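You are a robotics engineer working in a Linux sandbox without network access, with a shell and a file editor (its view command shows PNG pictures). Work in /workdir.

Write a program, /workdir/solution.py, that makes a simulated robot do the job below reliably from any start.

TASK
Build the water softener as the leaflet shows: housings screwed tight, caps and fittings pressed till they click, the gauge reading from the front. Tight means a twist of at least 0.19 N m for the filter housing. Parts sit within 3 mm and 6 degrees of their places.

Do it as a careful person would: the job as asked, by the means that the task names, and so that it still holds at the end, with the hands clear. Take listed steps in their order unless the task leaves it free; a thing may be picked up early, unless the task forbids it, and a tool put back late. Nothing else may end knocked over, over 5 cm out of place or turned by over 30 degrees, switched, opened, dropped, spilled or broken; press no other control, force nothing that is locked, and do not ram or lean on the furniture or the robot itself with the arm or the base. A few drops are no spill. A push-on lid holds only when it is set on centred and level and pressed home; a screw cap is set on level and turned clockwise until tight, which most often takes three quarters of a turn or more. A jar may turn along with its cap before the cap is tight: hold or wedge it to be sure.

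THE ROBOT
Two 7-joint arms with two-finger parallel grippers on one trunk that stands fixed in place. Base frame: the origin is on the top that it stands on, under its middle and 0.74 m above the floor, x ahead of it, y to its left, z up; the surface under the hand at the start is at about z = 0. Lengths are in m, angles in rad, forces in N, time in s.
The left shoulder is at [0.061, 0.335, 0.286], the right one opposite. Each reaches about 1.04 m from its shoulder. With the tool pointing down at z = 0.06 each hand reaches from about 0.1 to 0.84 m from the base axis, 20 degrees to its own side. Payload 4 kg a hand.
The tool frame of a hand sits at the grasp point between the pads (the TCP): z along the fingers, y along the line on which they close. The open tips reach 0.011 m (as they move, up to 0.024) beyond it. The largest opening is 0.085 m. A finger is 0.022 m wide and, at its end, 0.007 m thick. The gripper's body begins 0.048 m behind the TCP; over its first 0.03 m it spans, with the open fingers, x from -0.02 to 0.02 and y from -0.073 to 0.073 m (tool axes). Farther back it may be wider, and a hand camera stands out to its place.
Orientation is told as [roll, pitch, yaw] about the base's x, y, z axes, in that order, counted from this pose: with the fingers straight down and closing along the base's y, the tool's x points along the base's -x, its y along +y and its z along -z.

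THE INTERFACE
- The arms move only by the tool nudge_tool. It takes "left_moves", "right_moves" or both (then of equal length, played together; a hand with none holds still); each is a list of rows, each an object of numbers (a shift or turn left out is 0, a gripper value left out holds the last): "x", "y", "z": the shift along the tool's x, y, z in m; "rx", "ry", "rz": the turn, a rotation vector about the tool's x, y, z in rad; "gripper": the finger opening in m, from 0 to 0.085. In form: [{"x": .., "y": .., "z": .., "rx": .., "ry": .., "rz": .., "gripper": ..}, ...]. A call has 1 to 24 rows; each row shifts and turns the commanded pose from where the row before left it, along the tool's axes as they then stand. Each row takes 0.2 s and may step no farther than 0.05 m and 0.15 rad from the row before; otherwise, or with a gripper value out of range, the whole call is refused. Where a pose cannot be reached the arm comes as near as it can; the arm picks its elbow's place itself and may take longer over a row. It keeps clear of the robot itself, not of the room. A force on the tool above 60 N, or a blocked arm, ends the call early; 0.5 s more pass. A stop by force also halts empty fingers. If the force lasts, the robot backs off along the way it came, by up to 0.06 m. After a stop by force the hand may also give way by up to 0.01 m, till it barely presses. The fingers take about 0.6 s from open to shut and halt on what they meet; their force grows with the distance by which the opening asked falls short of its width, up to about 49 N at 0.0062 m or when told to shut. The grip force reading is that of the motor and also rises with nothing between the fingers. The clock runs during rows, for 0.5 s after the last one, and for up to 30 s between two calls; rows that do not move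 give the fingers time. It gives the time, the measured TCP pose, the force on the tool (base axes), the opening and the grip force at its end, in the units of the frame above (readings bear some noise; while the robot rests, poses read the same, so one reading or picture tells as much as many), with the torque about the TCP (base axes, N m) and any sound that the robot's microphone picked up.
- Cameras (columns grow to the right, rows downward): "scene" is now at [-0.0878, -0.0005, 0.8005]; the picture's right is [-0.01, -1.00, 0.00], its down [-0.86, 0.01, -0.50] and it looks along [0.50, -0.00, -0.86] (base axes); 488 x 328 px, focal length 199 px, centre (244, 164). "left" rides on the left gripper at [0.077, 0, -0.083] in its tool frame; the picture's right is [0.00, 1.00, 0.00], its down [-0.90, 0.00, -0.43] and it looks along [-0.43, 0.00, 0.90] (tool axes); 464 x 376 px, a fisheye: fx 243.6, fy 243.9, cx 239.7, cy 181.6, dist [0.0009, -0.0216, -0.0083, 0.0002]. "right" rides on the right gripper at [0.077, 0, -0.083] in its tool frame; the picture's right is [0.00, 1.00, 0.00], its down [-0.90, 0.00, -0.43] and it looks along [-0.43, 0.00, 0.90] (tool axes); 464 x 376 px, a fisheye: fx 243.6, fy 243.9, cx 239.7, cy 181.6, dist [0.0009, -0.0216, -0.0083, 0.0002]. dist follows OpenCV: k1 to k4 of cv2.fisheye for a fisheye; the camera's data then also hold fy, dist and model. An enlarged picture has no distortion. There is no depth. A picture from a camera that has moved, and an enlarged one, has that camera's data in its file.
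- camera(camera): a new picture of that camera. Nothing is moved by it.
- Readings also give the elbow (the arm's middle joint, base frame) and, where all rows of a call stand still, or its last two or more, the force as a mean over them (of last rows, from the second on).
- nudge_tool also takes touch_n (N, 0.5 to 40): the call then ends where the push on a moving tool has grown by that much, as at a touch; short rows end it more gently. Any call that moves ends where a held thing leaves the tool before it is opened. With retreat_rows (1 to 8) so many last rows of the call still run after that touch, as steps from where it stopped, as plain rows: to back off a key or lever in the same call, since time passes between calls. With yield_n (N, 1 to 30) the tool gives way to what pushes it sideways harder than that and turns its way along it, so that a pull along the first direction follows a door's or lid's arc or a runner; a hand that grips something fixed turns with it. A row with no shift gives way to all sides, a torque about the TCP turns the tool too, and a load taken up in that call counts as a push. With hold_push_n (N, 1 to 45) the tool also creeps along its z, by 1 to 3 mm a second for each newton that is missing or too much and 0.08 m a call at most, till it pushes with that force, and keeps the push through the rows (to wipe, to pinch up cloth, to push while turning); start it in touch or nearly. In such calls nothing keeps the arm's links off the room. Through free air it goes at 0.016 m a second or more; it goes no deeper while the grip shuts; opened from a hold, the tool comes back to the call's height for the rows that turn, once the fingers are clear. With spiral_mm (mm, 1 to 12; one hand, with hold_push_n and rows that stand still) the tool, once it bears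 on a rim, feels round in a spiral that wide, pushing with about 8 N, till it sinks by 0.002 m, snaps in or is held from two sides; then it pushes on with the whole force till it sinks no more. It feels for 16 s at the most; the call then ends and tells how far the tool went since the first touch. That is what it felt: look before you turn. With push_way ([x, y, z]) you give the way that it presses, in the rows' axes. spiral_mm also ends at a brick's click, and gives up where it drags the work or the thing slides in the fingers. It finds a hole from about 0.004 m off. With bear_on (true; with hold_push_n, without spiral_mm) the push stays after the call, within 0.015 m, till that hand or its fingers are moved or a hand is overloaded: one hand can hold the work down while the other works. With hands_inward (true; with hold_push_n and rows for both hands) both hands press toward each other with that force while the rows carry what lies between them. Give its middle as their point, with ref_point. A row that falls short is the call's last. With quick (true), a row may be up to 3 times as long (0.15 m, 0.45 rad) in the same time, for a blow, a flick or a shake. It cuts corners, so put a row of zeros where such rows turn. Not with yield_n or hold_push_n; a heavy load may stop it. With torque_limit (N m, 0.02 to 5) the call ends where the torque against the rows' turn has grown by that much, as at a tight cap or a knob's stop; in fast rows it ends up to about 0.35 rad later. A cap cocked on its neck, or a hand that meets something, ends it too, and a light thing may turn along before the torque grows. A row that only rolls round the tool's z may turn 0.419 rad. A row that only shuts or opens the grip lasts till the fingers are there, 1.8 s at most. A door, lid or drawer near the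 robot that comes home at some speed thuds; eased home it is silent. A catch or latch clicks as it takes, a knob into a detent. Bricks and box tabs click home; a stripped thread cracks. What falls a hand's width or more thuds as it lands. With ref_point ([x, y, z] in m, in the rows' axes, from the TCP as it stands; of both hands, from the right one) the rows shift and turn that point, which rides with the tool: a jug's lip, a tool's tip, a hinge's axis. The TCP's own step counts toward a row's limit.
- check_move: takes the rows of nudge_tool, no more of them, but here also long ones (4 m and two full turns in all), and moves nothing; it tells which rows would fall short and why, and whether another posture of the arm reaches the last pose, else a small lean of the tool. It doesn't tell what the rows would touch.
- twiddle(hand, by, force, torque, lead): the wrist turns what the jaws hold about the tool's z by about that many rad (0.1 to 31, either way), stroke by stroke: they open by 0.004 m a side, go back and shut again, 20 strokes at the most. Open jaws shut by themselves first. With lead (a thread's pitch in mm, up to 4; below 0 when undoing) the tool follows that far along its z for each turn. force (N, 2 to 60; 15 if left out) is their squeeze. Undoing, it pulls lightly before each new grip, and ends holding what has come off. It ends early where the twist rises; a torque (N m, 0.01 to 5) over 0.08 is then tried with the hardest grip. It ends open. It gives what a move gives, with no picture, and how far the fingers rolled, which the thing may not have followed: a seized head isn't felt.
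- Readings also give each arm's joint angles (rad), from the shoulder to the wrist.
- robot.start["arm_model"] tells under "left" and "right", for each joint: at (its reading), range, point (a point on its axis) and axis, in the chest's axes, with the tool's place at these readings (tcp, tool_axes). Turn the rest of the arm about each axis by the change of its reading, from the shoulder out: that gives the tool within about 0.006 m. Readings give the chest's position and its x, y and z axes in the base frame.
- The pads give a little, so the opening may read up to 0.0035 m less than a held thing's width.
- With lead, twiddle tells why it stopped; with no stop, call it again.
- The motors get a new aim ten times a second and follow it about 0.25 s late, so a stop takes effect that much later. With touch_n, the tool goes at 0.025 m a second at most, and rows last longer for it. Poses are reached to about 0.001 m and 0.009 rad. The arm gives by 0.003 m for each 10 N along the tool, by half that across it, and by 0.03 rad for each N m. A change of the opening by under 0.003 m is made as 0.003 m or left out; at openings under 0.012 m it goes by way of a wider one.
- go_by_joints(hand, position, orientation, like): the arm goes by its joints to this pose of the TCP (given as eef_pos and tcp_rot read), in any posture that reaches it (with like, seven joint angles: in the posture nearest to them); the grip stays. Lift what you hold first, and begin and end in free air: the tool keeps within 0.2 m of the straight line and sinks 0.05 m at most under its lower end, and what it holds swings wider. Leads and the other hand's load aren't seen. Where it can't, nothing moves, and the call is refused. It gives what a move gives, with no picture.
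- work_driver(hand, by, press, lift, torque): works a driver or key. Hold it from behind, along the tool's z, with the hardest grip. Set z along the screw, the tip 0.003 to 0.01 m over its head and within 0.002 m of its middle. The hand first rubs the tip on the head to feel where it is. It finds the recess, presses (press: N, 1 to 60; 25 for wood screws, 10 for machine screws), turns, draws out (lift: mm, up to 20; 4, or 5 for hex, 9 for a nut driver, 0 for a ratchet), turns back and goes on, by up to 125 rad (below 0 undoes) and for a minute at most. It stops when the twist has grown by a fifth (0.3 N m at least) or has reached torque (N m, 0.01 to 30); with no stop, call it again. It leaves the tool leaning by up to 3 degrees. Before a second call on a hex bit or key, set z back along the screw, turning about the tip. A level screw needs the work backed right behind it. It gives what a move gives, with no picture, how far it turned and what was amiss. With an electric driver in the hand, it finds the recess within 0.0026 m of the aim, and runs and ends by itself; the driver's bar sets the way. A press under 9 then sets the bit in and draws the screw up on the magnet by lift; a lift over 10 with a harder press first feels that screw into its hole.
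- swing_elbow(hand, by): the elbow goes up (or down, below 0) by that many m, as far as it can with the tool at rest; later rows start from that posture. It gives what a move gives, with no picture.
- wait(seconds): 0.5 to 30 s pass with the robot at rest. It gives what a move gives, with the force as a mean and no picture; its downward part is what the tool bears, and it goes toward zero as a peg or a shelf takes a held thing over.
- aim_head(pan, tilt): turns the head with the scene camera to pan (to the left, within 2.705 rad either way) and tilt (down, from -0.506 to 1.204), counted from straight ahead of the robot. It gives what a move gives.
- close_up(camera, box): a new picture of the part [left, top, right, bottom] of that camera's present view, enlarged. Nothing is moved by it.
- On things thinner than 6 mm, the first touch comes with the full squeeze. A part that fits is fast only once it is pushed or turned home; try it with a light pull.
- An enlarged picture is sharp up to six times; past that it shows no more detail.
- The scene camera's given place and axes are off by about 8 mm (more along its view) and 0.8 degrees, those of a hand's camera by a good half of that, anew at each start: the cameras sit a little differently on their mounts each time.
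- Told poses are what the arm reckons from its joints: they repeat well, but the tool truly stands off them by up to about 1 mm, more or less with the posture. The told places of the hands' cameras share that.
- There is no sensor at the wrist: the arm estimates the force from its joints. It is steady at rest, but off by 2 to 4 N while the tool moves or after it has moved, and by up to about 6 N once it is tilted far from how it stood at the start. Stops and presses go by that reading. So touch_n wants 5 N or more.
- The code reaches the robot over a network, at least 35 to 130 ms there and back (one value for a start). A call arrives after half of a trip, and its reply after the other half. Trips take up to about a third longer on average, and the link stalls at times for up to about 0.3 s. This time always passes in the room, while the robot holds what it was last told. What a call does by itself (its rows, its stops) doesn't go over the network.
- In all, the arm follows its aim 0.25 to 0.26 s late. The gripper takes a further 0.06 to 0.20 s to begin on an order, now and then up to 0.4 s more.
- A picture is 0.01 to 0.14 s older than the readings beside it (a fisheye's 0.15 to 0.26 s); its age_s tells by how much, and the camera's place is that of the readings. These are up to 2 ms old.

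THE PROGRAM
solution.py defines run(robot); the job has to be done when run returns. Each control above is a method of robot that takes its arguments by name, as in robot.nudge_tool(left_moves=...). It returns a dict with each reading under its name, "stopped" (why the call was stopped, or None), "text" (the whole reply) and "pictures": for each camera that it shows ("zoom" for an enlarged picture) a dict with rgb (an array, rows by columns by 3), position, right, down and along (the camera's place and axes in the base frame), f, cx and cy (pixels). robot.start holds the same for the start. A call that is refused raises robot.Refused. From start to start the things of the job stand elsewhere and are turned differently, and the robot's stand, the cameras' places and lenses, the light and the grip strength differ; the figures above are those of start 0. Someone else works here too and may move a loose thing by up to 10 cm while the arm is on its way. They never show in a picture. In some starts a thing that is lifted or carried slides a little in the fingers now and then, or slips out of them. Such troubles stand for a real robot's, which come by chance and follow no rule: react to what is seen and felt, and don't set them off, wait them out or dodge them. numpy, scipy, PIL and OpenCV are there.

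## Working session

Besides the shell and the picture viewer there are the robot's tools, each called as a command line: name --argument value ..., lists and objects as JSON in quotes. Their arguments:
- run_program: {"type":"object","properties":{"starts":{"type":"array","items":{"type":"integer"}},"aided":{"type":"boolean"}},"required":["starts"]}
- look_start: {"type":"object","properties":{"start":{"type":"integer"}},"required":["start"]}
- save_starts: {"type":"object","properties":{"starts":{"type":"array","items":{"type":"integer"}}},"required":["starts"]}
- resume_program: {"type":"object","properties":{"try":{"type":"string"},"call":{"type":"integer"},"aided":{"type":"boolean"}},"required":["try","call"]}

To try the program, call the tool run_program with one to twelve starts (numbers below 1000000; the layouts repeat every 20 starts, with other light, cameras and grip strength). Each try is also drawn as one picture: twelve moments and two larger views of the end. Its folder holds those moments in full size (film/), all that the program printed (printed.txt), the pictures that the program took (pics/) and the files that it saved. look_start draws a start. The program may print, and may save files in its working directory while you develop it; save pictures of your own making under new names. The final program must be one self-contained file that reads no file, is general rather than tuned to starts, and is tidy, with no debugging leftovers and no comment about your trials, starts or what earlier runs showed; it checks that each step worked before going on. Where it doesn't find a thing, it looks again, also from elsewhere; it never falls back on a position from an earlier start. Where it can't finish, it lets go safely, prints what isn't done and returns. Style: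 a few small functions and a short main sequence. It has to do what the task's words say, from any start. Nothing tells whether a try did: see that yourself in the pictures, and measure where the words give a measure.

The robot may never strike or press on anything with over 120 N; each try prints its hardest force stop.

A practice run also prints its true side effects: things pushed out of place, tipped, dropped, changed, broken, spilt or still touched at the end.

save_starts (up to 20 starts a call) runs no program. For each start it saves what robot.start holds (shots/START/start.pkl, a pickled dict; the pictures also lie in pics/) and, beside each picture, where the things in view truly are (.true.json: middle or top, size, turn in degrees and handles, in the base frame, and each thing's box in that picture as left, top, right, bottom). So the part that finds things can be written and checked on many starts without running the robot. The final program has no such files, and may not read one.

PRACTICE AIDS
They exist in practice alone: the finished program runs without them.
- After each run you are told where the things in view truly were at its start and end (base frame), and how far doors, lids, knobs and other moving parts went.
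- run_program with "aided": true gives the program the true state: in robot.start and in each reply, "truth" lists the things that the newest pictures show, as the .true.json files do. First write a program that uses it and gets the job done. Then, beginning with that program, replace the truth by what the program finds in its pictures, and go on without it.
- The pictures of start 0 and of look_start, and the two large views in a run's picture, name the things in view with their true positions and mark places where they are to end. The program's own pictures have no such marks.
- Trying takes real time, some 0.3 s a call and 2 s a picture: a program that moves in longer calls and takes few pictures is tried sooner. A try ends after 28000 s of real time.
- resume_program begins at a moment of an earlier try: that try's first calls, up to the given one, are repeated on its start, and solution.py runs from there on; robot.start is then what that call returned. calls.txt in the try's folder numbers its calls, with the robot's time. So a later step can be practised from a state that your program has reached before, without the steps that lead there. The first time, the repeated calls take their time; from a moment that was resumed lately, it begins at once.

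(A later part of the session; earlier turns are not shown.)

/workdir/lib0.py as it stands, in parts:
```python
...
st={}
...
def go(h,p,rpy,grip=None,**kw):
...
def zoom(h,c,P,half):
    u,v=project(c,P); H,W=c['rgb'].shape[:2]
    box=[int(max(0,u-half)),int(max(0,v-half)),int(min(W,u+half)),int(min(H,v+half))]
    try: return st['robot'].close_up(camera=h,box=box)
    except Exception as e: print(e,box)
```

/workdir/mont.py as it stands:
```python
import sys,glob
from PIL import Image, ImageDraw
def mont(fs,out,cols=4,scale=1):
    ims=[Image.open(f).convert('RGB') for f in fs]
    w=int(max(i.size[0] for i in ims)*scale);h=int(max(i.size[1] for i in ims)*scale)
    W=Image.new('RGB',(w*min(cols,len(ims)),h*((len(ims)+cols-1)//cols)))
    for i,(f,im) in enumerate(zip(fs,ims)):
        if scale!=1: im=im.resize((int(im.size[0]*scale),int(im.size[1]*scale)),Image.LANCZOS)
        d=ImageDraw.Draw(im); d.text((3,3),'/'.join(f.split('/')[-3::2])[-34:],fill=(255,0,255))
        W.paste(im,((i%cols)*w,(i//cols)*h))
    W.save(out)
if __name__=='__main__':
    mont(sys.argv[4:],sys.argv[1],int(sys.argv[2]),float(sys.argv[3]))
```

run_program --starts '[1]' --aided true

```text
start 1: the program ran to its end; ended at 18 s after 66 calls; force stops 0; side effects: none; picture: runs/005_start1/film.png
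truly, at the start (base frame, m): softener base middle [0.345, 0.15, 0.043], turned -90.0 degrees; sealing ring middle [0.265, 0.415, 0.009], turned -90.0 degrees; sediment cartridge middle [0.395, 0.415, 0.041], turned -90.0 degrees; sealing ring middle [0.265, 0.49, 0.009], turned -90.0 degrees; resin cartridge middle [0.395, 0.49, 0.041], turned -90.0 degrees; sealing ring middle [0.265, 0.565, 0.009], turned -90.0 degrees; carbon cartridge middle [0.395, 0.565, 0.041], turned -90.0 degrees; cartridge cap middle [0.327, 0.415, 0.011], turned -90.0 degrees; filter housing middle [0.412, -0.162, 0.06], turned -87.0 degrees; cartridge cap middle [0.327, 0.49, 0.011], turned -90.0 degrees; filter housing middle [0.428, -0.253, 0.06], turned -87.0 degrees; cartridge cap middle [0.327, 0.565, 0.011], turned -90.0 degrees; filter housing middle [0.509, -0.181, 0.06], turned -87.0 degrees; inlet nipple middle [0.161, -0.01, 0.009], turned 118.0 degrees; outlet nipple middle [0.227, 0.043, 0.009], turned 39.0 degrees; pressure gauge middle [0.328, -0.267, 0.015], turned -87.0 degrees
truly, at the end (base frame, m): softener base middle [0.345, 0.15, 0.043], turned -90.0 degrees; sealing ring middle [0.265, 0.415, 0.009], turned -90.0 degrees; sediment cartridge middle [0.395, 0.415, 0.041], turned -90.0 degrees; sealing ring middle [0.265, 0.49, 0.009], turned -90.0 degrees; resin cartridge middle [0.395, 0.49, 0.041], turned -90.0 degrees; sealing ring middle [0.265, 0.565, 0.009], turned -90.0 degrees; carbon cartridge middle [0.395, 0.565, 0.041], turned -90.0 degrees; cartridge cap middle [0.327, 0.415, 0.011], turned -90.0 degrees; filter housing middle [0.412, -0.162, 0.06], turned -87.0 degrees; cartridge cap middle [0.327, 0.49, 0.011], turned -90.0 degrees; filter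 housing middle [0.428, -0.253, 0.06], turned -87.0 degrees; cartridge cap middle [0.327, 0.565, 0.011], turned -90.0 degrees; filter housing middle [0.509, -0.181, 0.06], turned -87.0 degrees; inlet nipple middle [0.161, -0.01, 0.009], turned 118.0 degrees; outlet nipple middle [0.227, 0.043, 0.009], turned 39.0 degrees; leaflet middle [0.572, 0.142, 0.133], turned -88.0 degrees
ry row is in reach': '', 'pictures': {}}
[{'x': -0.6}] {'stopped': None, 'text': 'right hand would fall short: row 1 (row 1: joint 4 at its end (1 is at the shoulder); short by 0.346 m and 0.0 rad; no clear posture reaches the last pose from here)', 'right hand would fall short': 'row 1 (row 1: joint 4 at its end (1 is at the shoulder); short by 0.346 m and 0.0 rad; no clear posture reaches the last pose from here)', 'pictures': {}}
[{'x': 0.3, 'y': -0.3, 'z': 0.2}] {'stopped': None, 'text': 'right hand would fall short: row 1 (row 1: joint 4 at its end (1 is at the shoulder); short by 0.139 m and 0.0 rad; no clear posture reaches the last pose from here)', 'right hand would fall short': 'row 1 (row 1: joint 4 at its end (1 is at the shoulder); short by 0.139 m and 0.0 rad; no clear posture reaches the last pose from here)', 'pictures': {}}
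1.5 [0.3995, 0.5495, 0.3299] [-0.002, -0.003, -0.002] None
3.0 [0.3298, 0.1501, 0.1698] [-0.003, 0.0, 0.0] None
[1.037, 0.686, -0.035, 1.319, 0.026, 1.14, 2.066]
[0.2526 0.1507 0.2536]
5.2 [0.2997, 0.1503, 0.1303] [0.002, -0.499, -0.003] None
[1.573, 0.674, 0.302, 1.667, 0.443, 0.756, 1.478]
[0.1924 0.1512 0.1669]
8.5 [0.3453, 0.15, 0.1704] [0.002, -0.002, -1.201] None
[1.19, 0.707, 0.291, 1.297, -0.201, 1.166, 1.054]
[0.3172 0.2225 0.2534]
11.5 [0.3457, 0.1501, 0.1797] [0.0, 0.0, -2.397] None
[1.349, 0.738, 0.606, 1.292, -0.417, 1.237, 0.014]
[0.4015 0.2028 0.2637]
13.8 [0.33, 0.1499, 0.2005] [-0.005, -0.002, -3.098] None
[1.459, 0.737, 0.782, 1.299, -0.518, 1.307, -0.635]
[0.4071 0.1537 0.2841]
17.2 [0.3293, 0.1696, 0.1995] [-0.005, 0.003, 1.679] None
[1.576, 0.883, 1.105, 1.225, -0.764, 1.456, -2.03]
[0.3372 0.0944 0.283 ]
time: 17.2
left_eef_pos: [0.3997, 0.5494, 0.3297]
left_tcp_rot: [0.0, 0.0, -0.002]
left_ft_force: [0.4, 0.3, -1.6]
left_moment: [0.03, 0.09, 0.11]
left_gripper_width: 0.0851
left_grip_force: 0.0
left_joint angles: [0.07, 0.279, 0.866, 1.545, -0.215, 1.417, -2.33]
left_elbow: [0.181, 0.329, 0.6889]
right_eef_pos: [0.3293, 0.1696, 0.1995]
right_tcp_rot: [-0.005, 0.003, 1.679]
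right_ft_force: [-1.1, -0.2, -0.7]
right_moment: [-0.12, -0.24, -0.12]
right_gripper_width: 0.0851
right_grip_force: 0.1
right_joint angles: [1.576, 0.883, 1.105, 1.225, -0.764, 1.456, -2.03]
right_elbow: [0.067, -0.0009, 0.5479]
right joints allow a turn about the tool's z of: [1.222, -6.109]
chest position: [-0.0001, 0.0001, 0.2858]
chest axes: [[1.0, 0.0, 0.0], [0.0, 1.0, 0.0], [0.0, 0.0, 1.0]]
head pan, tilt: [0.291, 1.084]
```

```bash
cd /workdir; head -5 runs/005_start1/printed.txt | cut -c1-600; python3 mont.py tmp/c.png 4 1 $(ls runs/005_start1/pics/0[0-9][0-9]_right.png | tail -n +2 | sed -n '2~2p') runs/005_start1/film/*[05].png 2>&1 | tail -1; ls runs/005_start1/film
```

```text
[{'rz': 1.0}] {'stopped': None, 'text': 'every row is in reach', 'every row is in reach': '', 'pictures': {}}
[{'rz': -1.0}] {'stopped': None, 'text': 'every row is in reach', 'every row is in reach': '', 'pictures': {}}
[{'x': 0.2}, {'x': 0.15}] {'stopped': None, 'text': 'every row is in reach', 'every row is in reach': '', 'pictures': {}}
[{'x': -0.6}] {'stopped': None, 'text': 'right hand would fall short: row 1 (row 1: joint 4 at its end (1 is at the shoulder); short by 0.346 m and 0.0 rad; no clear posture reaches the last pose from here)', 'right hand would fall short': 'row 1 (row 1: joint 4 at its end (1 is at the shoulder); short by 0.346 m and 0.0 rad; no clear posture reaches the last pose from here)', 'pictures': {}}
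[{'x': 0.3, 'y': -0.3, 'z': 0.2}] {'stopped': None, 'text': 'right hand would fall short: row 1 (row 1: joint 4 at its end (1 is at the shoulder); short by 0.139 m and 0.0 rad; no clear posture reaches the last pose from here)', 'right hand would fall short': 'row 1 (row 1: joint 4 at its end (1 is at the shoulder); short by 0.139 m and 0.0 rad; no clear posture reaches the last pose from here)', 'pictures': {}}
FileNotFoundError: [Errno 2] No such file or directory: 'runs/005_start1/film/*[05].png'
00_0s.png
01_0s.png
02_5s.png
03_5s.png
04_5s.png
05_11s.png
06_11s.png
07_17s.png
08_17s.png
09_17s.png
10_18s.png
11_18s.png
```

View /workdir/runs/005_start1/film.png

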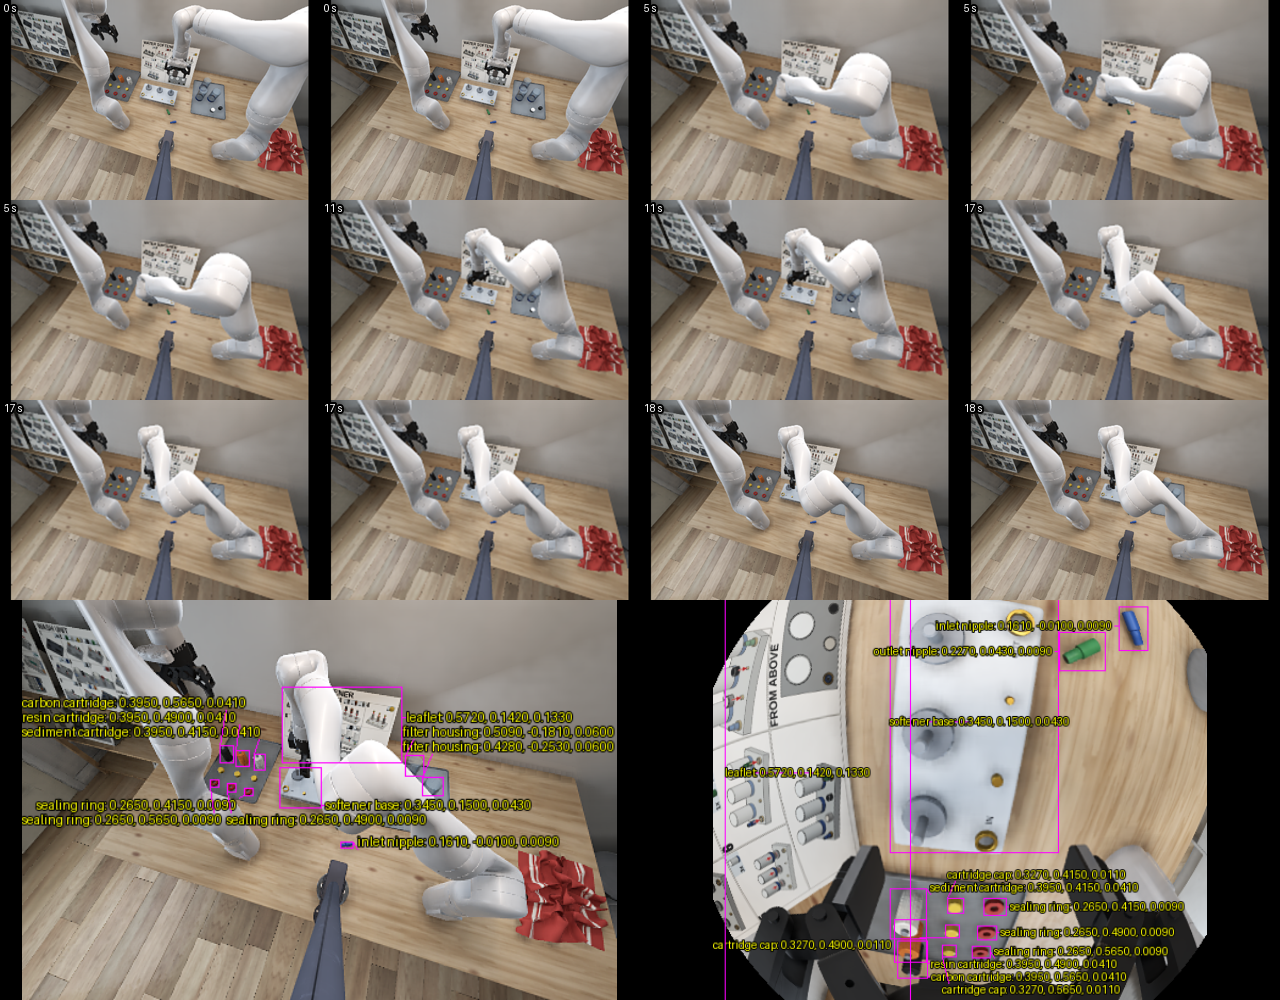

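```bash
cd /workdir; python3 mont.py tmp/c.png 7 0.6 runs/005_start1/pics/*zoom.png; python3 -c "
import json,glob
for f in sorted(glob.glob('runs/005_start1/pics/*.json'))[3:14]: print(f[-14:],json.load(open(f)))"
```

```text
008_right.json {'position': [0.2526, 0.1508, 0.2534], 'right': [-0.0004, 1.0, -0.0032], 'down': [0.9031, 0.0017, 0.4295], 'along': [0.4295, -0.0027, -0.9031], 'f': 243.6, 'cx': 239.7, 'cy': 181.6, 'fy': 243.9, 'dist': [0.0009, -0.0216, -0.0083, 0.0002], 'model': 'fisheye', 'age_s': 0.159}
009_right.json {'position': [0.2526, 0.1507, 0.2536], 'right': [-0.0005, 1.0, -0.0024], 'down': [0.9031, 0.0014, 0.4296], 'along': [0.4296, -0.002, -0.9031], 'f': 243.6, 'cx': 239.7, 'cy': 181.6, 'fy': 243.9, 'dist': [0.0009, -0.0216, -0.0083, 0.0002], 'model': 'fisheye', 'age_s': 0.173}
/010_zoom.json {'position': [0.2526, 0.1506, 0.2536], 'right': [-0.0004, 1.0, -0.0023], 'down': [0.9032, 0.0013, 0.4294], 'along': [0.4294, -0.0019, -0.9032], 'f': 981.7, 'cx': 806.4, 'cy': 468.1, 'age_s': 0.177}
/011_zoom.json {'position': [0.2527, 0.1505, 0.2536], 'right': [-0.0004, 1.0, -0.0022], 'down': [0.9032, 0.0012, 0.4293], 'along': [0.4294, -0.0018, -0.9032], 'f': 1308.9, 'cx': 487.4, 'cy': 526.1, 'age_s': 0.18}
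/012_zoom.json {'position': [0.2527, 0.1505, 0.2536], 'right': [-0.0004, 1.0, -0.0021], 'down': [0.9032, 0.0011, 0.4293], 'along': [0.4293, -0.0017, -0.9032], 'f': 1310.9, 'cx': -16.4, 'cy': 526.2, 'age_s': 0.184}
/013_zoom.json {'position': [0.2527, 0.1505, 0.2536], 'right': [-0.0004, 1.0, -0.002], 'down': [0.9032, 0.0011, 0.4293], 'along': [0.4293, -0.0017, -0.9032], 'f': 992.0, 'cx': -339.9, 'cy': 464.9, 'age_s': 0.187}
/014_zoom.json {'position': [0.2527, 0.1505, 0.2537], 'right': [-0.0003, 1.0, -0.0019], 'down': [0.9032, 0.001, 0.4294], 'along': [0.4294, -0.0016, -0.9032], 'f': 968.2, 'cx': 235.0, 'cy': 110.2, 'age_s': 0.168}
/015_zoom.json {'position': [0.2527, 0.1505, 0.2537], 'right': [-0.0002, 1.0, -0.0018], 'down': [0.9032, 0.0009, 0.4294], 'along': [0.4294, -0.0016, -0.9032], 'f': 821.9, 'cx': 575.3, 'cy': 118.9, 'age_s': 0.172}
/016_zoom.json {'position': [0.2527, 0.1505, 0.2537], 'right': [-0.0002, 1.0, -0.0017], 'down': [0.9032, 0.0009, 0.4294], 'along': [0.4294, -0.0015, -0.9032], 'f': 826.7, 'cx': -107.4, 'cy': 118.8, 'age_s': 0.175}
019_right.json {'position': [0.1923, 0.1513, 0.1669], 'right': [0.0036, 1.0, 0.0], 'down': [0.5864, -0.0021, 0.81], 'along': [0.81, -0.0029, -0.5864], 'f': 243.6, 'cx': 239.7, 'cy': 181.6, 'fy': 243.9, 'dist': [0.0009, -0.0216, -0.0083, 0.0002], 'model': 'fisheye', 'age_s': 0.16}
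020_right.json {'position': [0.1924, 0.1512, 0.1669], 'right': [0.0036, 1.0, -0.0001], 'down': [0.5864, -0.0021, 0.81], 'along': [0.81, -0.0029, -0.5864], 'f': 243.6, 'cx': 239.7, 'cy': 181.6, 'fy': 243.9, 'dist': [0.0009, -0.0216, -0.0083, 0.0002], 'model': 'fisheye', 'age_s': 0.187}
```

View /workdir/tmp/c.png

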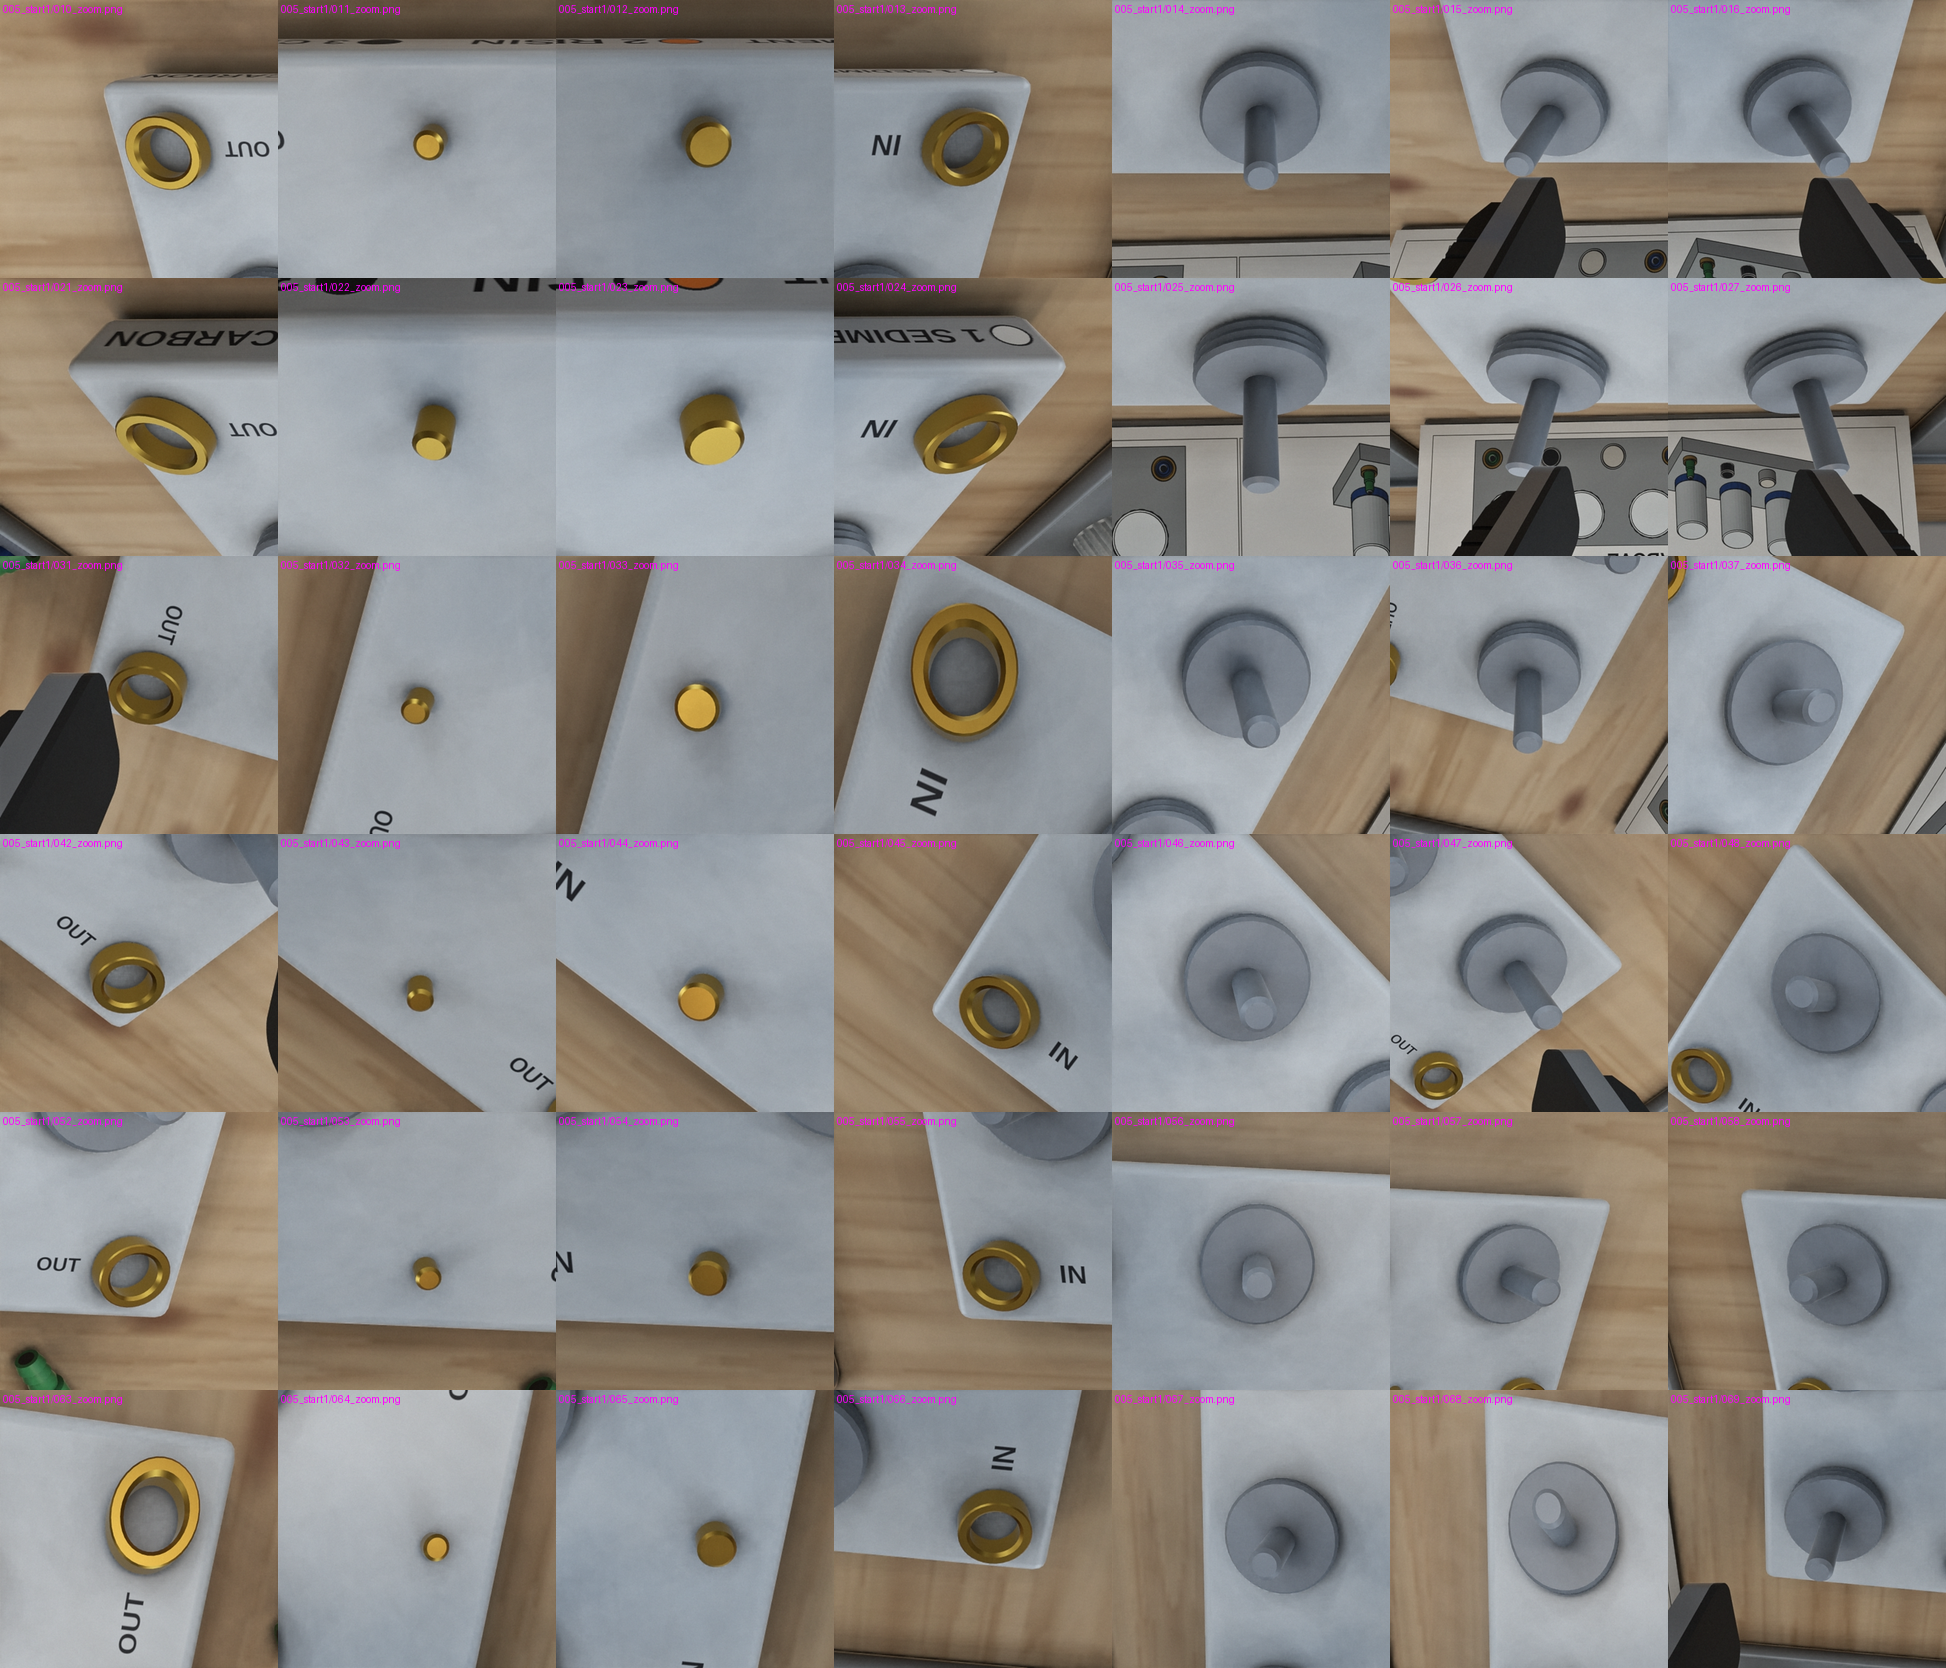

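```bash
cd /workdir; cat > vis0.py <<'EOF'
import numpy as np, cv2, json, glob
from scipy.spatial.transform import Rotation as Rot
from scipy.optimize import least_squares
from scipy.ndimage import map_coordinates
def load(f):
    c=json.load(open(f.replace('.png','.json')))
    c['rgb']=cv2.imread(f)[:,:,::-1].copy()
    for k in ('position','right','down','along','dist'):
        if k in c: c[k]=np.array(c[k])
    c['name']=f
    return c
def campose(c,m):
    A=np.column_stack([c['right'],c['down'],c['along']])
    return c['position']+A@m[:3], A@Rot.from_rotvec(m[3:6]).as_matrix()
def project(c,m,P,off=0.5):
    p,A=campose(c,m); d=(np.asarray(P,float)-p)@A; x,y,z=d[...,0],d[...,1],d[...,2]
    if c.get('model')=='fisheye':
        r=np.hypot(x,y)+1e-12; t=np.arctan2(r,z); k=c['dist']; td=t*(1+k[0]*t**2+k[1]*t**4+k[2]*t**6+k[3]*t**8)
        return np.stack([c['cx']+c['f']*x/r*td, c['cy']+c['fy']*y/r*td],-1)-off
    return np.stack([c['cx']+c['f']*x/z,c['cy']+c['f']*y/z],-1)-0.5
def backproject(c,m,uv,z):
    p,A=campose(c,m); uv=np.asarray(uv,float)+0.5
    d=np.stack([(uv[...,0]-c['cx'])/c['f'],(uv[...,1]-c['cy'])/c['f'],np.ones(uv.shape[:-1])],-1)@A.T
    return p+d*((z-p[2])/d[...,2])[...,None]
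EOF
cat > tmp/meas1.py <<'EOF'
import sys; sys.path.insert(0,'/workdir')
from vis0 import *
fs=sorted(glob.glob('runs/005_start1/pics/*zoom.png')); V=[load(f) for f in fs]
# hand-marked centres of top faces in the 0.6x montage
marks=[(162,153),(428,146),(710,146),(969,147),(1260,178),(1518,166),(1836,166),
(161,443),(431,449),(716,444),(969,442),(1261,486),(1518,470),(1835,470),
(145,696),(415,713),(697,708),(964,669),(1261,733),(1528,743),(1820,708),
(128,984),(420,999),(699,1003),(996,1013),(1257,1013),(1548,1019),(1801,994),
(132,1275),(428,1278),(707,1279),(998,1277),(1257,1282),(1546,1292),(1802,1289),
(154,1513),(436,1547),(716,1547),(995,1532),(1265,1565),(1548,1505),(1818,1569)]
uv=[np.array([(u-(i%7)*278)/0.6,(v-(i//7)*278)/0.6]) for i,(u,v) in enumerate(marks)]
P0=np.array([(0.305,0.03,0.035),(0.305,0.11,0.035),(0.305,0.19,0.035),(0.305,0.27,0.035),(0.375,0.15,0.086),(0.375,0.065,0.086),(0.375,0.235,0.086)])
def res(x):
    P=x[6:].reshape(7,3)
    return np.concatenate([project(V[i],x[:6],P[i%7])-uv[i] for i in range(42)])
s=least_squares(res,np.r_[np.zeros(6),P0.ravel()])
np.set_printoptions(precision=2,suppress=True,linewidth=150)
print(s.x[:3]*1000,np.degrees(s.x[3:6])); print((s.x[6:].reshape(7,3)-[0.345,0.15,0])*1000); print(s.fun.reshape(6,14))
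np.save('tmp/m1.npy',s.x)
EOF
python3 tmp/meas1.py
```

```text
[-2.64 -2.17  8.56] [ 0.05 -0.09  0.26]
[[ -43.55 -113.63   41.85]
 [ -42.89  -39.24   42.84]
 [ -42.77   39.59   42.53]
 [ -42.73  113.94   41.11]
 [  27.19    0.13   84.49]
 [  26.79  -89.36   84.34]
 [  27.47   88.81   84.1 ]]
[[ 1.93  0.52  1.51  2.8  -0.92  0.66  0.75  3.3   2.83 -0.8  -1.49 -0.86 -0.63 -0.58]
 [ 0.29  1.02  0.   -1.37 -1.6   0.13 -0.41 -2.04  1.04  0.4   2.06 -0.02 -2.55  1.11]
 [-2.14 -1.67 -1.55 -0.47 -1.25  0.17 -0.03  0.87  1.74 -1.41 -1.77  1.63  1.2  -1.86]
 [ 1.02 -1.08  0.61  1.59 -2.12 -1.55 -1.89 -0.56  0.63  1.28 -0.63 -1.83 -0.37 -0.94]
 [ 0.92  0.83 -0.01  0.05  0.27 -1.53 -0.75  2.55  2.01  2.21  2.04 -0.33  0.63  1.19]
 [ 0.4  -1.25 -0.58 -0.44  1.21  1.82 -0.24 -1.78 -1.63 -2.89 -0.14  1.14  0.94 -0.14]]
```

```bash
cd /workdir; cat >> vis0.py <<'EOF'
def solid(*rims,n=60):
    a=np.linspace(0,2*np.pi,n,endpoint=False)
    return np.concatenate([np.column_stack([r*np.cos(a),r*np.sin(a),np.full(n,z)]) for z,r in rims])
def contour(P,eye,m=60):
    """weights (i,j,t) of m points along the silhouette of convex cloud P"""
    w=P.mean(0)-eye; w/=np.linalg.norm(w); a=np.cross(w,[0.3,0.9,0.1]); a/=np.linalg.norm(a); b=np.cross(w,a)
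    d=P-eye; q=np.column_stack([d@a,d@b])/(d@w)[:,None]
    h=cv2.convexHull((q*1000).astype(np.float32),returnPoints=False).ravel(); h=np.r_[h,h[0]]
    s=np.r_[0,np.cumsum(np.linalg.norm(np.diff(q[h],axis=0),axis=1))]
    t=np.interp(np.linspace(0,s[-1],m,endpoint=False),s,np.arange(len(h))); i=t.astype(int)
    return h[i],h[i+1],(t-i)[:,None]
def normals(uv):
    t=np.roll(uv,-1,0)-np.roll(uv,1,0); n=np.column_stack([t[:,1],-t[:,0]]); n/=np.linalg.norm(n,axis=1)[:,None]+1e-9
    return n*np.sign(np.sum(n*(uv-uv.mean(0))))
def edges(F,uv,n,L):
    s=np.arange(-L-2,L+2.01,0.5); p=uv[:,None]+n[:,None]*s[None,:,None]
    v=map_coordinates(F,[p[...,1],p[...,0]],order=1,cval=np.nan)
    g=np.nan_to_num(v[:,:-4]-v[:,4:],nan=-1); g=g[:,1:-1]*2+g[:,:-2]+g[:,2:]; s=s[3:-3]
    k=np.clip(g.argmax(1),1,g.shape[1]-2); r=np.arange(len(k)); a,b,c=g[r,k-1],g[r,k],g[r,k+1]
    return s[k]+0.5*np.clip(0.5*(a-c)/(a-2*b+c-1e-9),-1,1), b/4
def draw(c,uvs,scale=1):
    im=cv2.resize(c['rgb'][:,:,::-1],None,fx=scale,fy=scale,interpolation=cv2.INTER_CUBIC)
    for uv in uvs:
        for u,v in uv: cv2.circle(im,(int(((u+.5)*scale-.5)*16),int(((v+.5)*scale-.5)*16)),12,(255,0,255),-1,cv2.LINE_AA,4)
    return im
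def tile(ims,cols):
    h=max(i.shape[0] for i in ims);w=max(i.shape[1] for i in ims); W=np.zeros((h*((len(ims)+cols-1)//cols),w*cols,3),np.uint8)
    for k,i in enumerate(ims): W[(k//cols)*h:(k//cols)*h+i.shape[0],(k%cols)*w:(k%cols)*w+i.shape[1]]=i
    return W
EOF
cat > tmp/meas2.py <<'EOF'
import sys; sys.path.insert(0,'/workdir')
from vis0 import *
np.set_printoptions(precision=2,suppress=True,linewidth=150)
fs=sorted(glob.glob('runs/005_start1/pics/*zoom.png')); V=[load(f) for f in fs]
for v in V:
    f=cv2.GaussianBlur(v['rgb'].astype(np.float32),(0,0),1); v['brass']=(f[...,0]-f[...,2])/(f[...,0]+f[...,2]+10); v['dark']=-np.log(f.mean(2)+5)
names='bx by byaw top sx sy sz sr px pz1 pr1 pz2 pr2 oy bz br postr px2'.split()
g0=dict(bx=0.345,by=0.15,byaw=0,top=0.034,sx=0.115,sy=-0.043,sz=0.043,sr=0.0135,px=0.04,pz1=0.044,pr1=0.004,pz2=0.044,pr2=0.006,oy=0.027,bz=0.044,br=0.023,postr=0.006,px2=0.04)
x=np.r_[np.load('tmp/m1.npy')[:6],[g0[n] for n in names]]
def shapes(x):
    g=dict(zip(names,x[6:])); ch=0.001
    sock=solid((g['top'],g['sr']),(g['sz']-0.0005,g['sr']),(g['sz'],g['sr']-0.0005))
    boss=solid((g['top']+0.002,g['br']),(g['bz'],g['br']))
    post=solid((g['bz'],g['postr']),(0.086-0.0015,g['postr']),(0.086,g['postr']-0.0015))
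    S=[[sock+[g['sx'],g['sy'],0]],[solid((g['top'],g['pr1']),(g['pz1']-ch,g['pr1']),(g['pz1'],g['pr1']-ch))+[g['px'],g['sy'],0]],
       [solid((g['top'],g['pr2']),(g['pz2']-ch,g['pr2']),(g['pz2'],g['pr2']-ch))+[-g['px2'],g['sy'],0]],[sock+[-g['sx'],g['sy'],0]]]
    S+=[[boss+[dx,g['oy'],0],post+[dx,g['oy'],0]] for dx in (0,0.09,-0.09)]
    R=Rot.from_euler('z',g['byaw']-np.pi/2).as_matrix()
    return [[p@R.T+[g['bx'],g['by'],0] for p in s] for s in S]
for L in (12,10,6,4,3,3):
    S=shapes(x); obs=[]
    for i,v in enumerate(V):
        for k,P in enumerate(S[i%7]):
            a,b,t=contour(P,campose(v,x[:6])[0]); uv=project(v,x[:6],P[a]*(1-t)+P[b]*t); n=normals(uv)
            if i%7<4: e,w=edges(v['brass'],uv,n,L); ok=w>0.04
            else:
                e,w=edges(v['dark'],uv,n,L); 
                if k==1:
                    e2,w2=edges(-v['dark'],uv,n,L); e=np.where(w2>w,e2,e); w=np.maximum(w,w2)
                ok=w>0.04
            obs.append((i,k,a[ok],b[ok],t[ok],(uv+n*e[:,None])[ok],n[ok]))
    def res(x):
        S=shapes(x); out=[[(x[6+5]+0.043)*1e5]]
        for i,k,a,b,t,q,n in obs:
            P=S[i%7][k]; out.append(np.sum((project(V[i],x[:6],P[a]*(1-t)+P[b]*t)-q)*n,1))
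        return np.concatenate(out)
    s=least_squares(res,x,loss='cauchy',f_scale=1.0,x_scale=1e-3); x=s.x
    print(L,np.median(np.abs(s.fun)),x[:3]*1000,np.degrees(x[3:6])); print({n:round(float(v*1000),2) for n,v in zip(names,x[6:])})
S=shapes(x); ims=[]
for i,v in enumerate(V):
    uvs=[]
    for P in S[i%7]:
        a,b,t=contour(P,campose(v,x[:6])[0]); uvs.append(project(v,x[:6],P[a]*(1-t)+P[b]*t))
    ims.append(draw(v,uvs)[60:400,60:400])
cv2.imwrite('tmp/c.png',tile(ims[7:28:1][::1][:14],5)); np.save('tmp/m2.npy',x)
EOF
time python3 tmp/meas2.py
```

```text
12 0.817410884100918 [-2.46 -2.02  5.38] [ 0.04 -0.17  0.25]
{'bx': 344.55, 'by': 149.93, 'byaw': -3.52, 'top': 33.73, 'sx': 115.18, 'sy': -43.0, 'sz': 43.06, 'sr': 12.66, 'px': 39.96, 'pz1': 43.2, 'pr1': 3.71, 'pz2': 43.18, 'pr2': 5.76, 'oy': 27.87, 'bz': 44.09, 'br': 24.54, 'postr': 5.84, 'px2': 40.1}
10 0.8052465139523275 [-2.42 -2.13  5.39] [ 0.02 -0.18  0.24]
{'bx': 344.54, 'by': 149.92, 'byaw': -3.44, 'top': 33.69, 'sx': 115.2, 'sy': -43.0, 'sz': 43.05, 'sr': 12.69, 'px': 39.93, 'pz1': 43.21, 'pr1': 3.75, 'pz2': 43.17, 'pr2': 5.76, 'oy': 27.87, 'bz': 44.1, 'br': 24.54, 'postr': 5.83, 'px2': 40.1}
6 0.7860474364002811 [-2.46 -2.08  5.36] [ 0.03 -0.17  0.24]
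{'bx': 344.54, 'by': 149.92, 'byaw': -3.26, 'top': 33.68, 'sx': 115.19, 'sy': -43.0, 'sz': 43.07, 'sr': 12.7, 'px': 39.95, 'pz1': 43.23, 'pr1': 3.75, 'pz2': 43.18, 'pr2': 5.77, 'oy': 27.88, 'bz': 44.1, 'br': 24.55, 'postr': 5.83, 'px2': 40.1}
4 0.7506702459346678 [-2.5  -2.04  5.38] [ 0.03 -0.16  0.24]
{'bx': 344.54, 'by': 149.92, 'byaw': -3.2, 'top': 33.7, 'sx': 115.16, 'sy': -43.0, 'sz': 43.08, 'sr': 12.71, 'px': 39.94, 'pz1': 43.26, 'pr1': 3.74, 'pz2': 43.2, 'pr2': 5.77, 'oy': 27.87, 'bz': 44.12, 'br': 24.54, 'postr': 5.84, 'px2': 40.09}
3 0.7253874129776747 [-2.49 -2.07  5.4 ] [ 0.03 -0.16  0.24]
{'bx': 344.54, 'by': 149.92, 'byaw': -3.27, 'top': 33.66, 'sx': 115.15, 'sy': -43.0, 'sz': 43.06, 'sr': 12.72, 'px': 39.94, 'pz1': 43.24, 'pr1': 3.74, 'pz2': 43.19, 'pr2': 5.76, 'oy': 27.87, 'bz': 44.12, 'br': 24.54, 'postr': 5.85, 'px2': 40.09}
3 0.7244023512150238 [-2.49 -2.07  5.39] [ 0.03 -0.16  0.24]
{'bx': 344.54, 'by': 149.92, 'byaw': -3.27, 'top': 33.66, 'sx': 115.16, 'sy': -43.0, 'sz': 43.06, 'sr': 12.72, 'px': 39.95, 'pz1': 43.24, 'pr1': 3.74, 'pz2': 43.19, 'pr2': 5.76, 'oy': 27.87, 'bz': 44.12, 'br': 24.54, 'postr': 5.85, 'px2': 40.09}
real	0m4.684s
user	0m6.602s
sys	0m0.366s
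```

View /workdir/tmp/c.png

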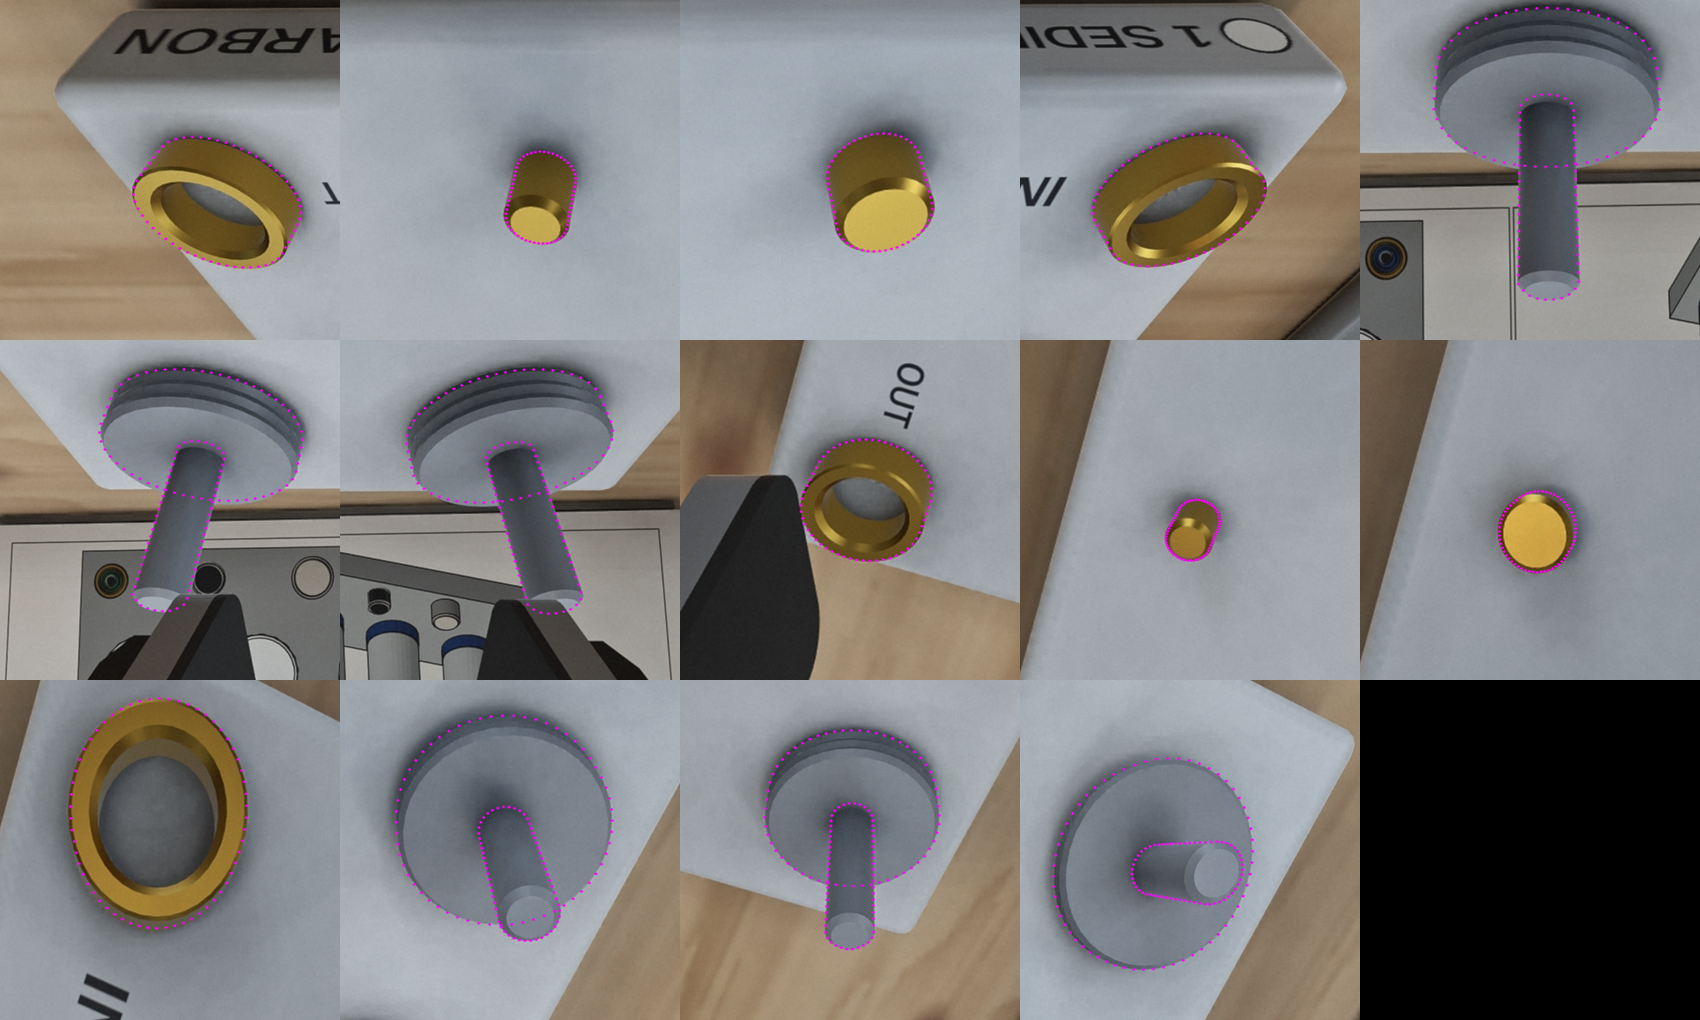

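```bash
cd /workdir; cat >> lib0.py <<'EOF'
SKIP=('left_','right_','chest','head','time','truth','pictures','text','stopped','left joints','right joints')
def show(h,r,tag=''):
    st['r']=r
    print(tag,r['time'],r[h+'_eef_pos'],r[h+'_tcp_rot'],'F',r[h+'_ft_force'],'M',r[h+'_moment'],'w',r[h+'_gripper_width'],r[h+'_grip_force'],'|',r['stopped'],{k:v for k,v in r.items() if not k.startswith(SKIP)})
    return r
def nud(h,rows,tag='',**kw):
    return show(h,st['robot'].nudge_tool(**{h+'_moves':rows},**kw),tag)
def wait(h,s=0.6): return show(h,st['robot'].wait(seconds=s),'wait')
def fine(h,p,rpy):
    go(h,p,rpy); st['r']=st['robot'].wait(seconds=0.8); go(h,p,rpy); wait(h)
def truth(h,pat):
    r=st['robot'].camera(camera=h)
    for t in r['truth'] if isinstance(r['truth'],list) else r['truth']['things']:
        if pat in t['name']: print('   TRUE',t['name'],t['centre'],t['yaw'],t['tilt'],t['foot_top_z'])
    return r['pictures'][h]
EOF
cat lib0.py > solution.py; cat >> solution.py <<'EOF'
def run(robot):
    st['r']=robot.start; st['robot']=robot
    go('right',[0.35,-0.3,0.3],[0,0,0])
    h='left'; Z=[0,0,0]
    for w in (0.085,0.058,0.032,0.0):
        go(h,[0.19,0.15,0.25 if w==0.085 else 0.04],Z,grip=w); go(h,[0.21,0.15,0.04],Z); wait(h)
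        nud(h,[dict(z=0.004)]*9,'touch',touch_n=6); wait(h); nud(h,[dict(z=-0.02)])
    go(h,[0.22,0.2,0.15],Z,grip=0.05)
    fine(h,[0.265,0.415,0.10],Z)
    truth(h,'ring')
    fine(h,[0.265,0.415,0.029],Z)
    truth(h,'ring')
    nud(h,[dict(gripper=0.028)],'grip'); wait(h)
    go(h,[0.265,0.415,0.15],Z); truth(h,'ring')
    fine(h,[0.373,0.24,0.125],Z); c=truth(h,'ring'); zoom(h,c,[0.373,0.24,0.1],60)
    for i in range(3):
        nud(h,[dict(z=0.005)]*4,'down',touch_n=8)
    wait(h); truth(h,'ring')
    nud(h,[dict(gripper=0.05)],'open'); go(h,[0.373,0.24,0.17],Z); truth(h,'ring')
    # cartridge
    fine(h,[0.395,0.415,0.12],Z); nud(h,[dict(gripper=0.06)]); truth(h,'sediment')
    fine(h,[0.395,0.415,0.065],Z); nud(h,[dict(gripper=0.028)],'grip'); wait(h)
    go(h,[0.395,0.415,0.19],Z); fine(h,[0.373,0.24,0.16],Z); c=truth(h,'sediment'); zoom(h,c,[0.373,0.24,0.12],80)
    for i in range(3):
        nud(h,[dict(z=0.005)]*4,'down',touch_n=10)
    wait(h); truth(h,'sediment')
    nud(h,[dict(gripper=0.06)],'open'); go(h,[0.373,0.24,0.2],Z); truth(h,'sediment')
    # cap
    fine(h,[0.327,0.415,0.2],Z); nud(h,[dict(gripper=0.045)]); go(h,[0.327,0.415,0.08],Z)
    fine(h,[0.327,0.415,0.031],Z); truth(h,'cap'); nud(h,[dict(gripper=0.018)],'grip'); wait(h)
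    go(h,[0.327,0.415,0.19],Z); fine(h,[0.373,0.24,0.165],Z); c=truth(h,'cap'); zoom(h,c,[0.373,0.24,0.14],60)
    nud(h,[dict(z=0.002)]*12,'down',touch_n=6); wait(h); truth(h,'cap')
    for f in (10,20,30):
        nud(h,[dict(z=0)]*8,'push',hold_push_n=f); truth(h,'cap')
    print(st['r']['text'])
    nud(h,[dict(gripper=0.045)],'open'); go(h,[0.373,0.24,0.22],Z); truth(h,'')
    go(h,[0.35,0.5,0.3],Z)
EOF
```

```text
(no output)
```

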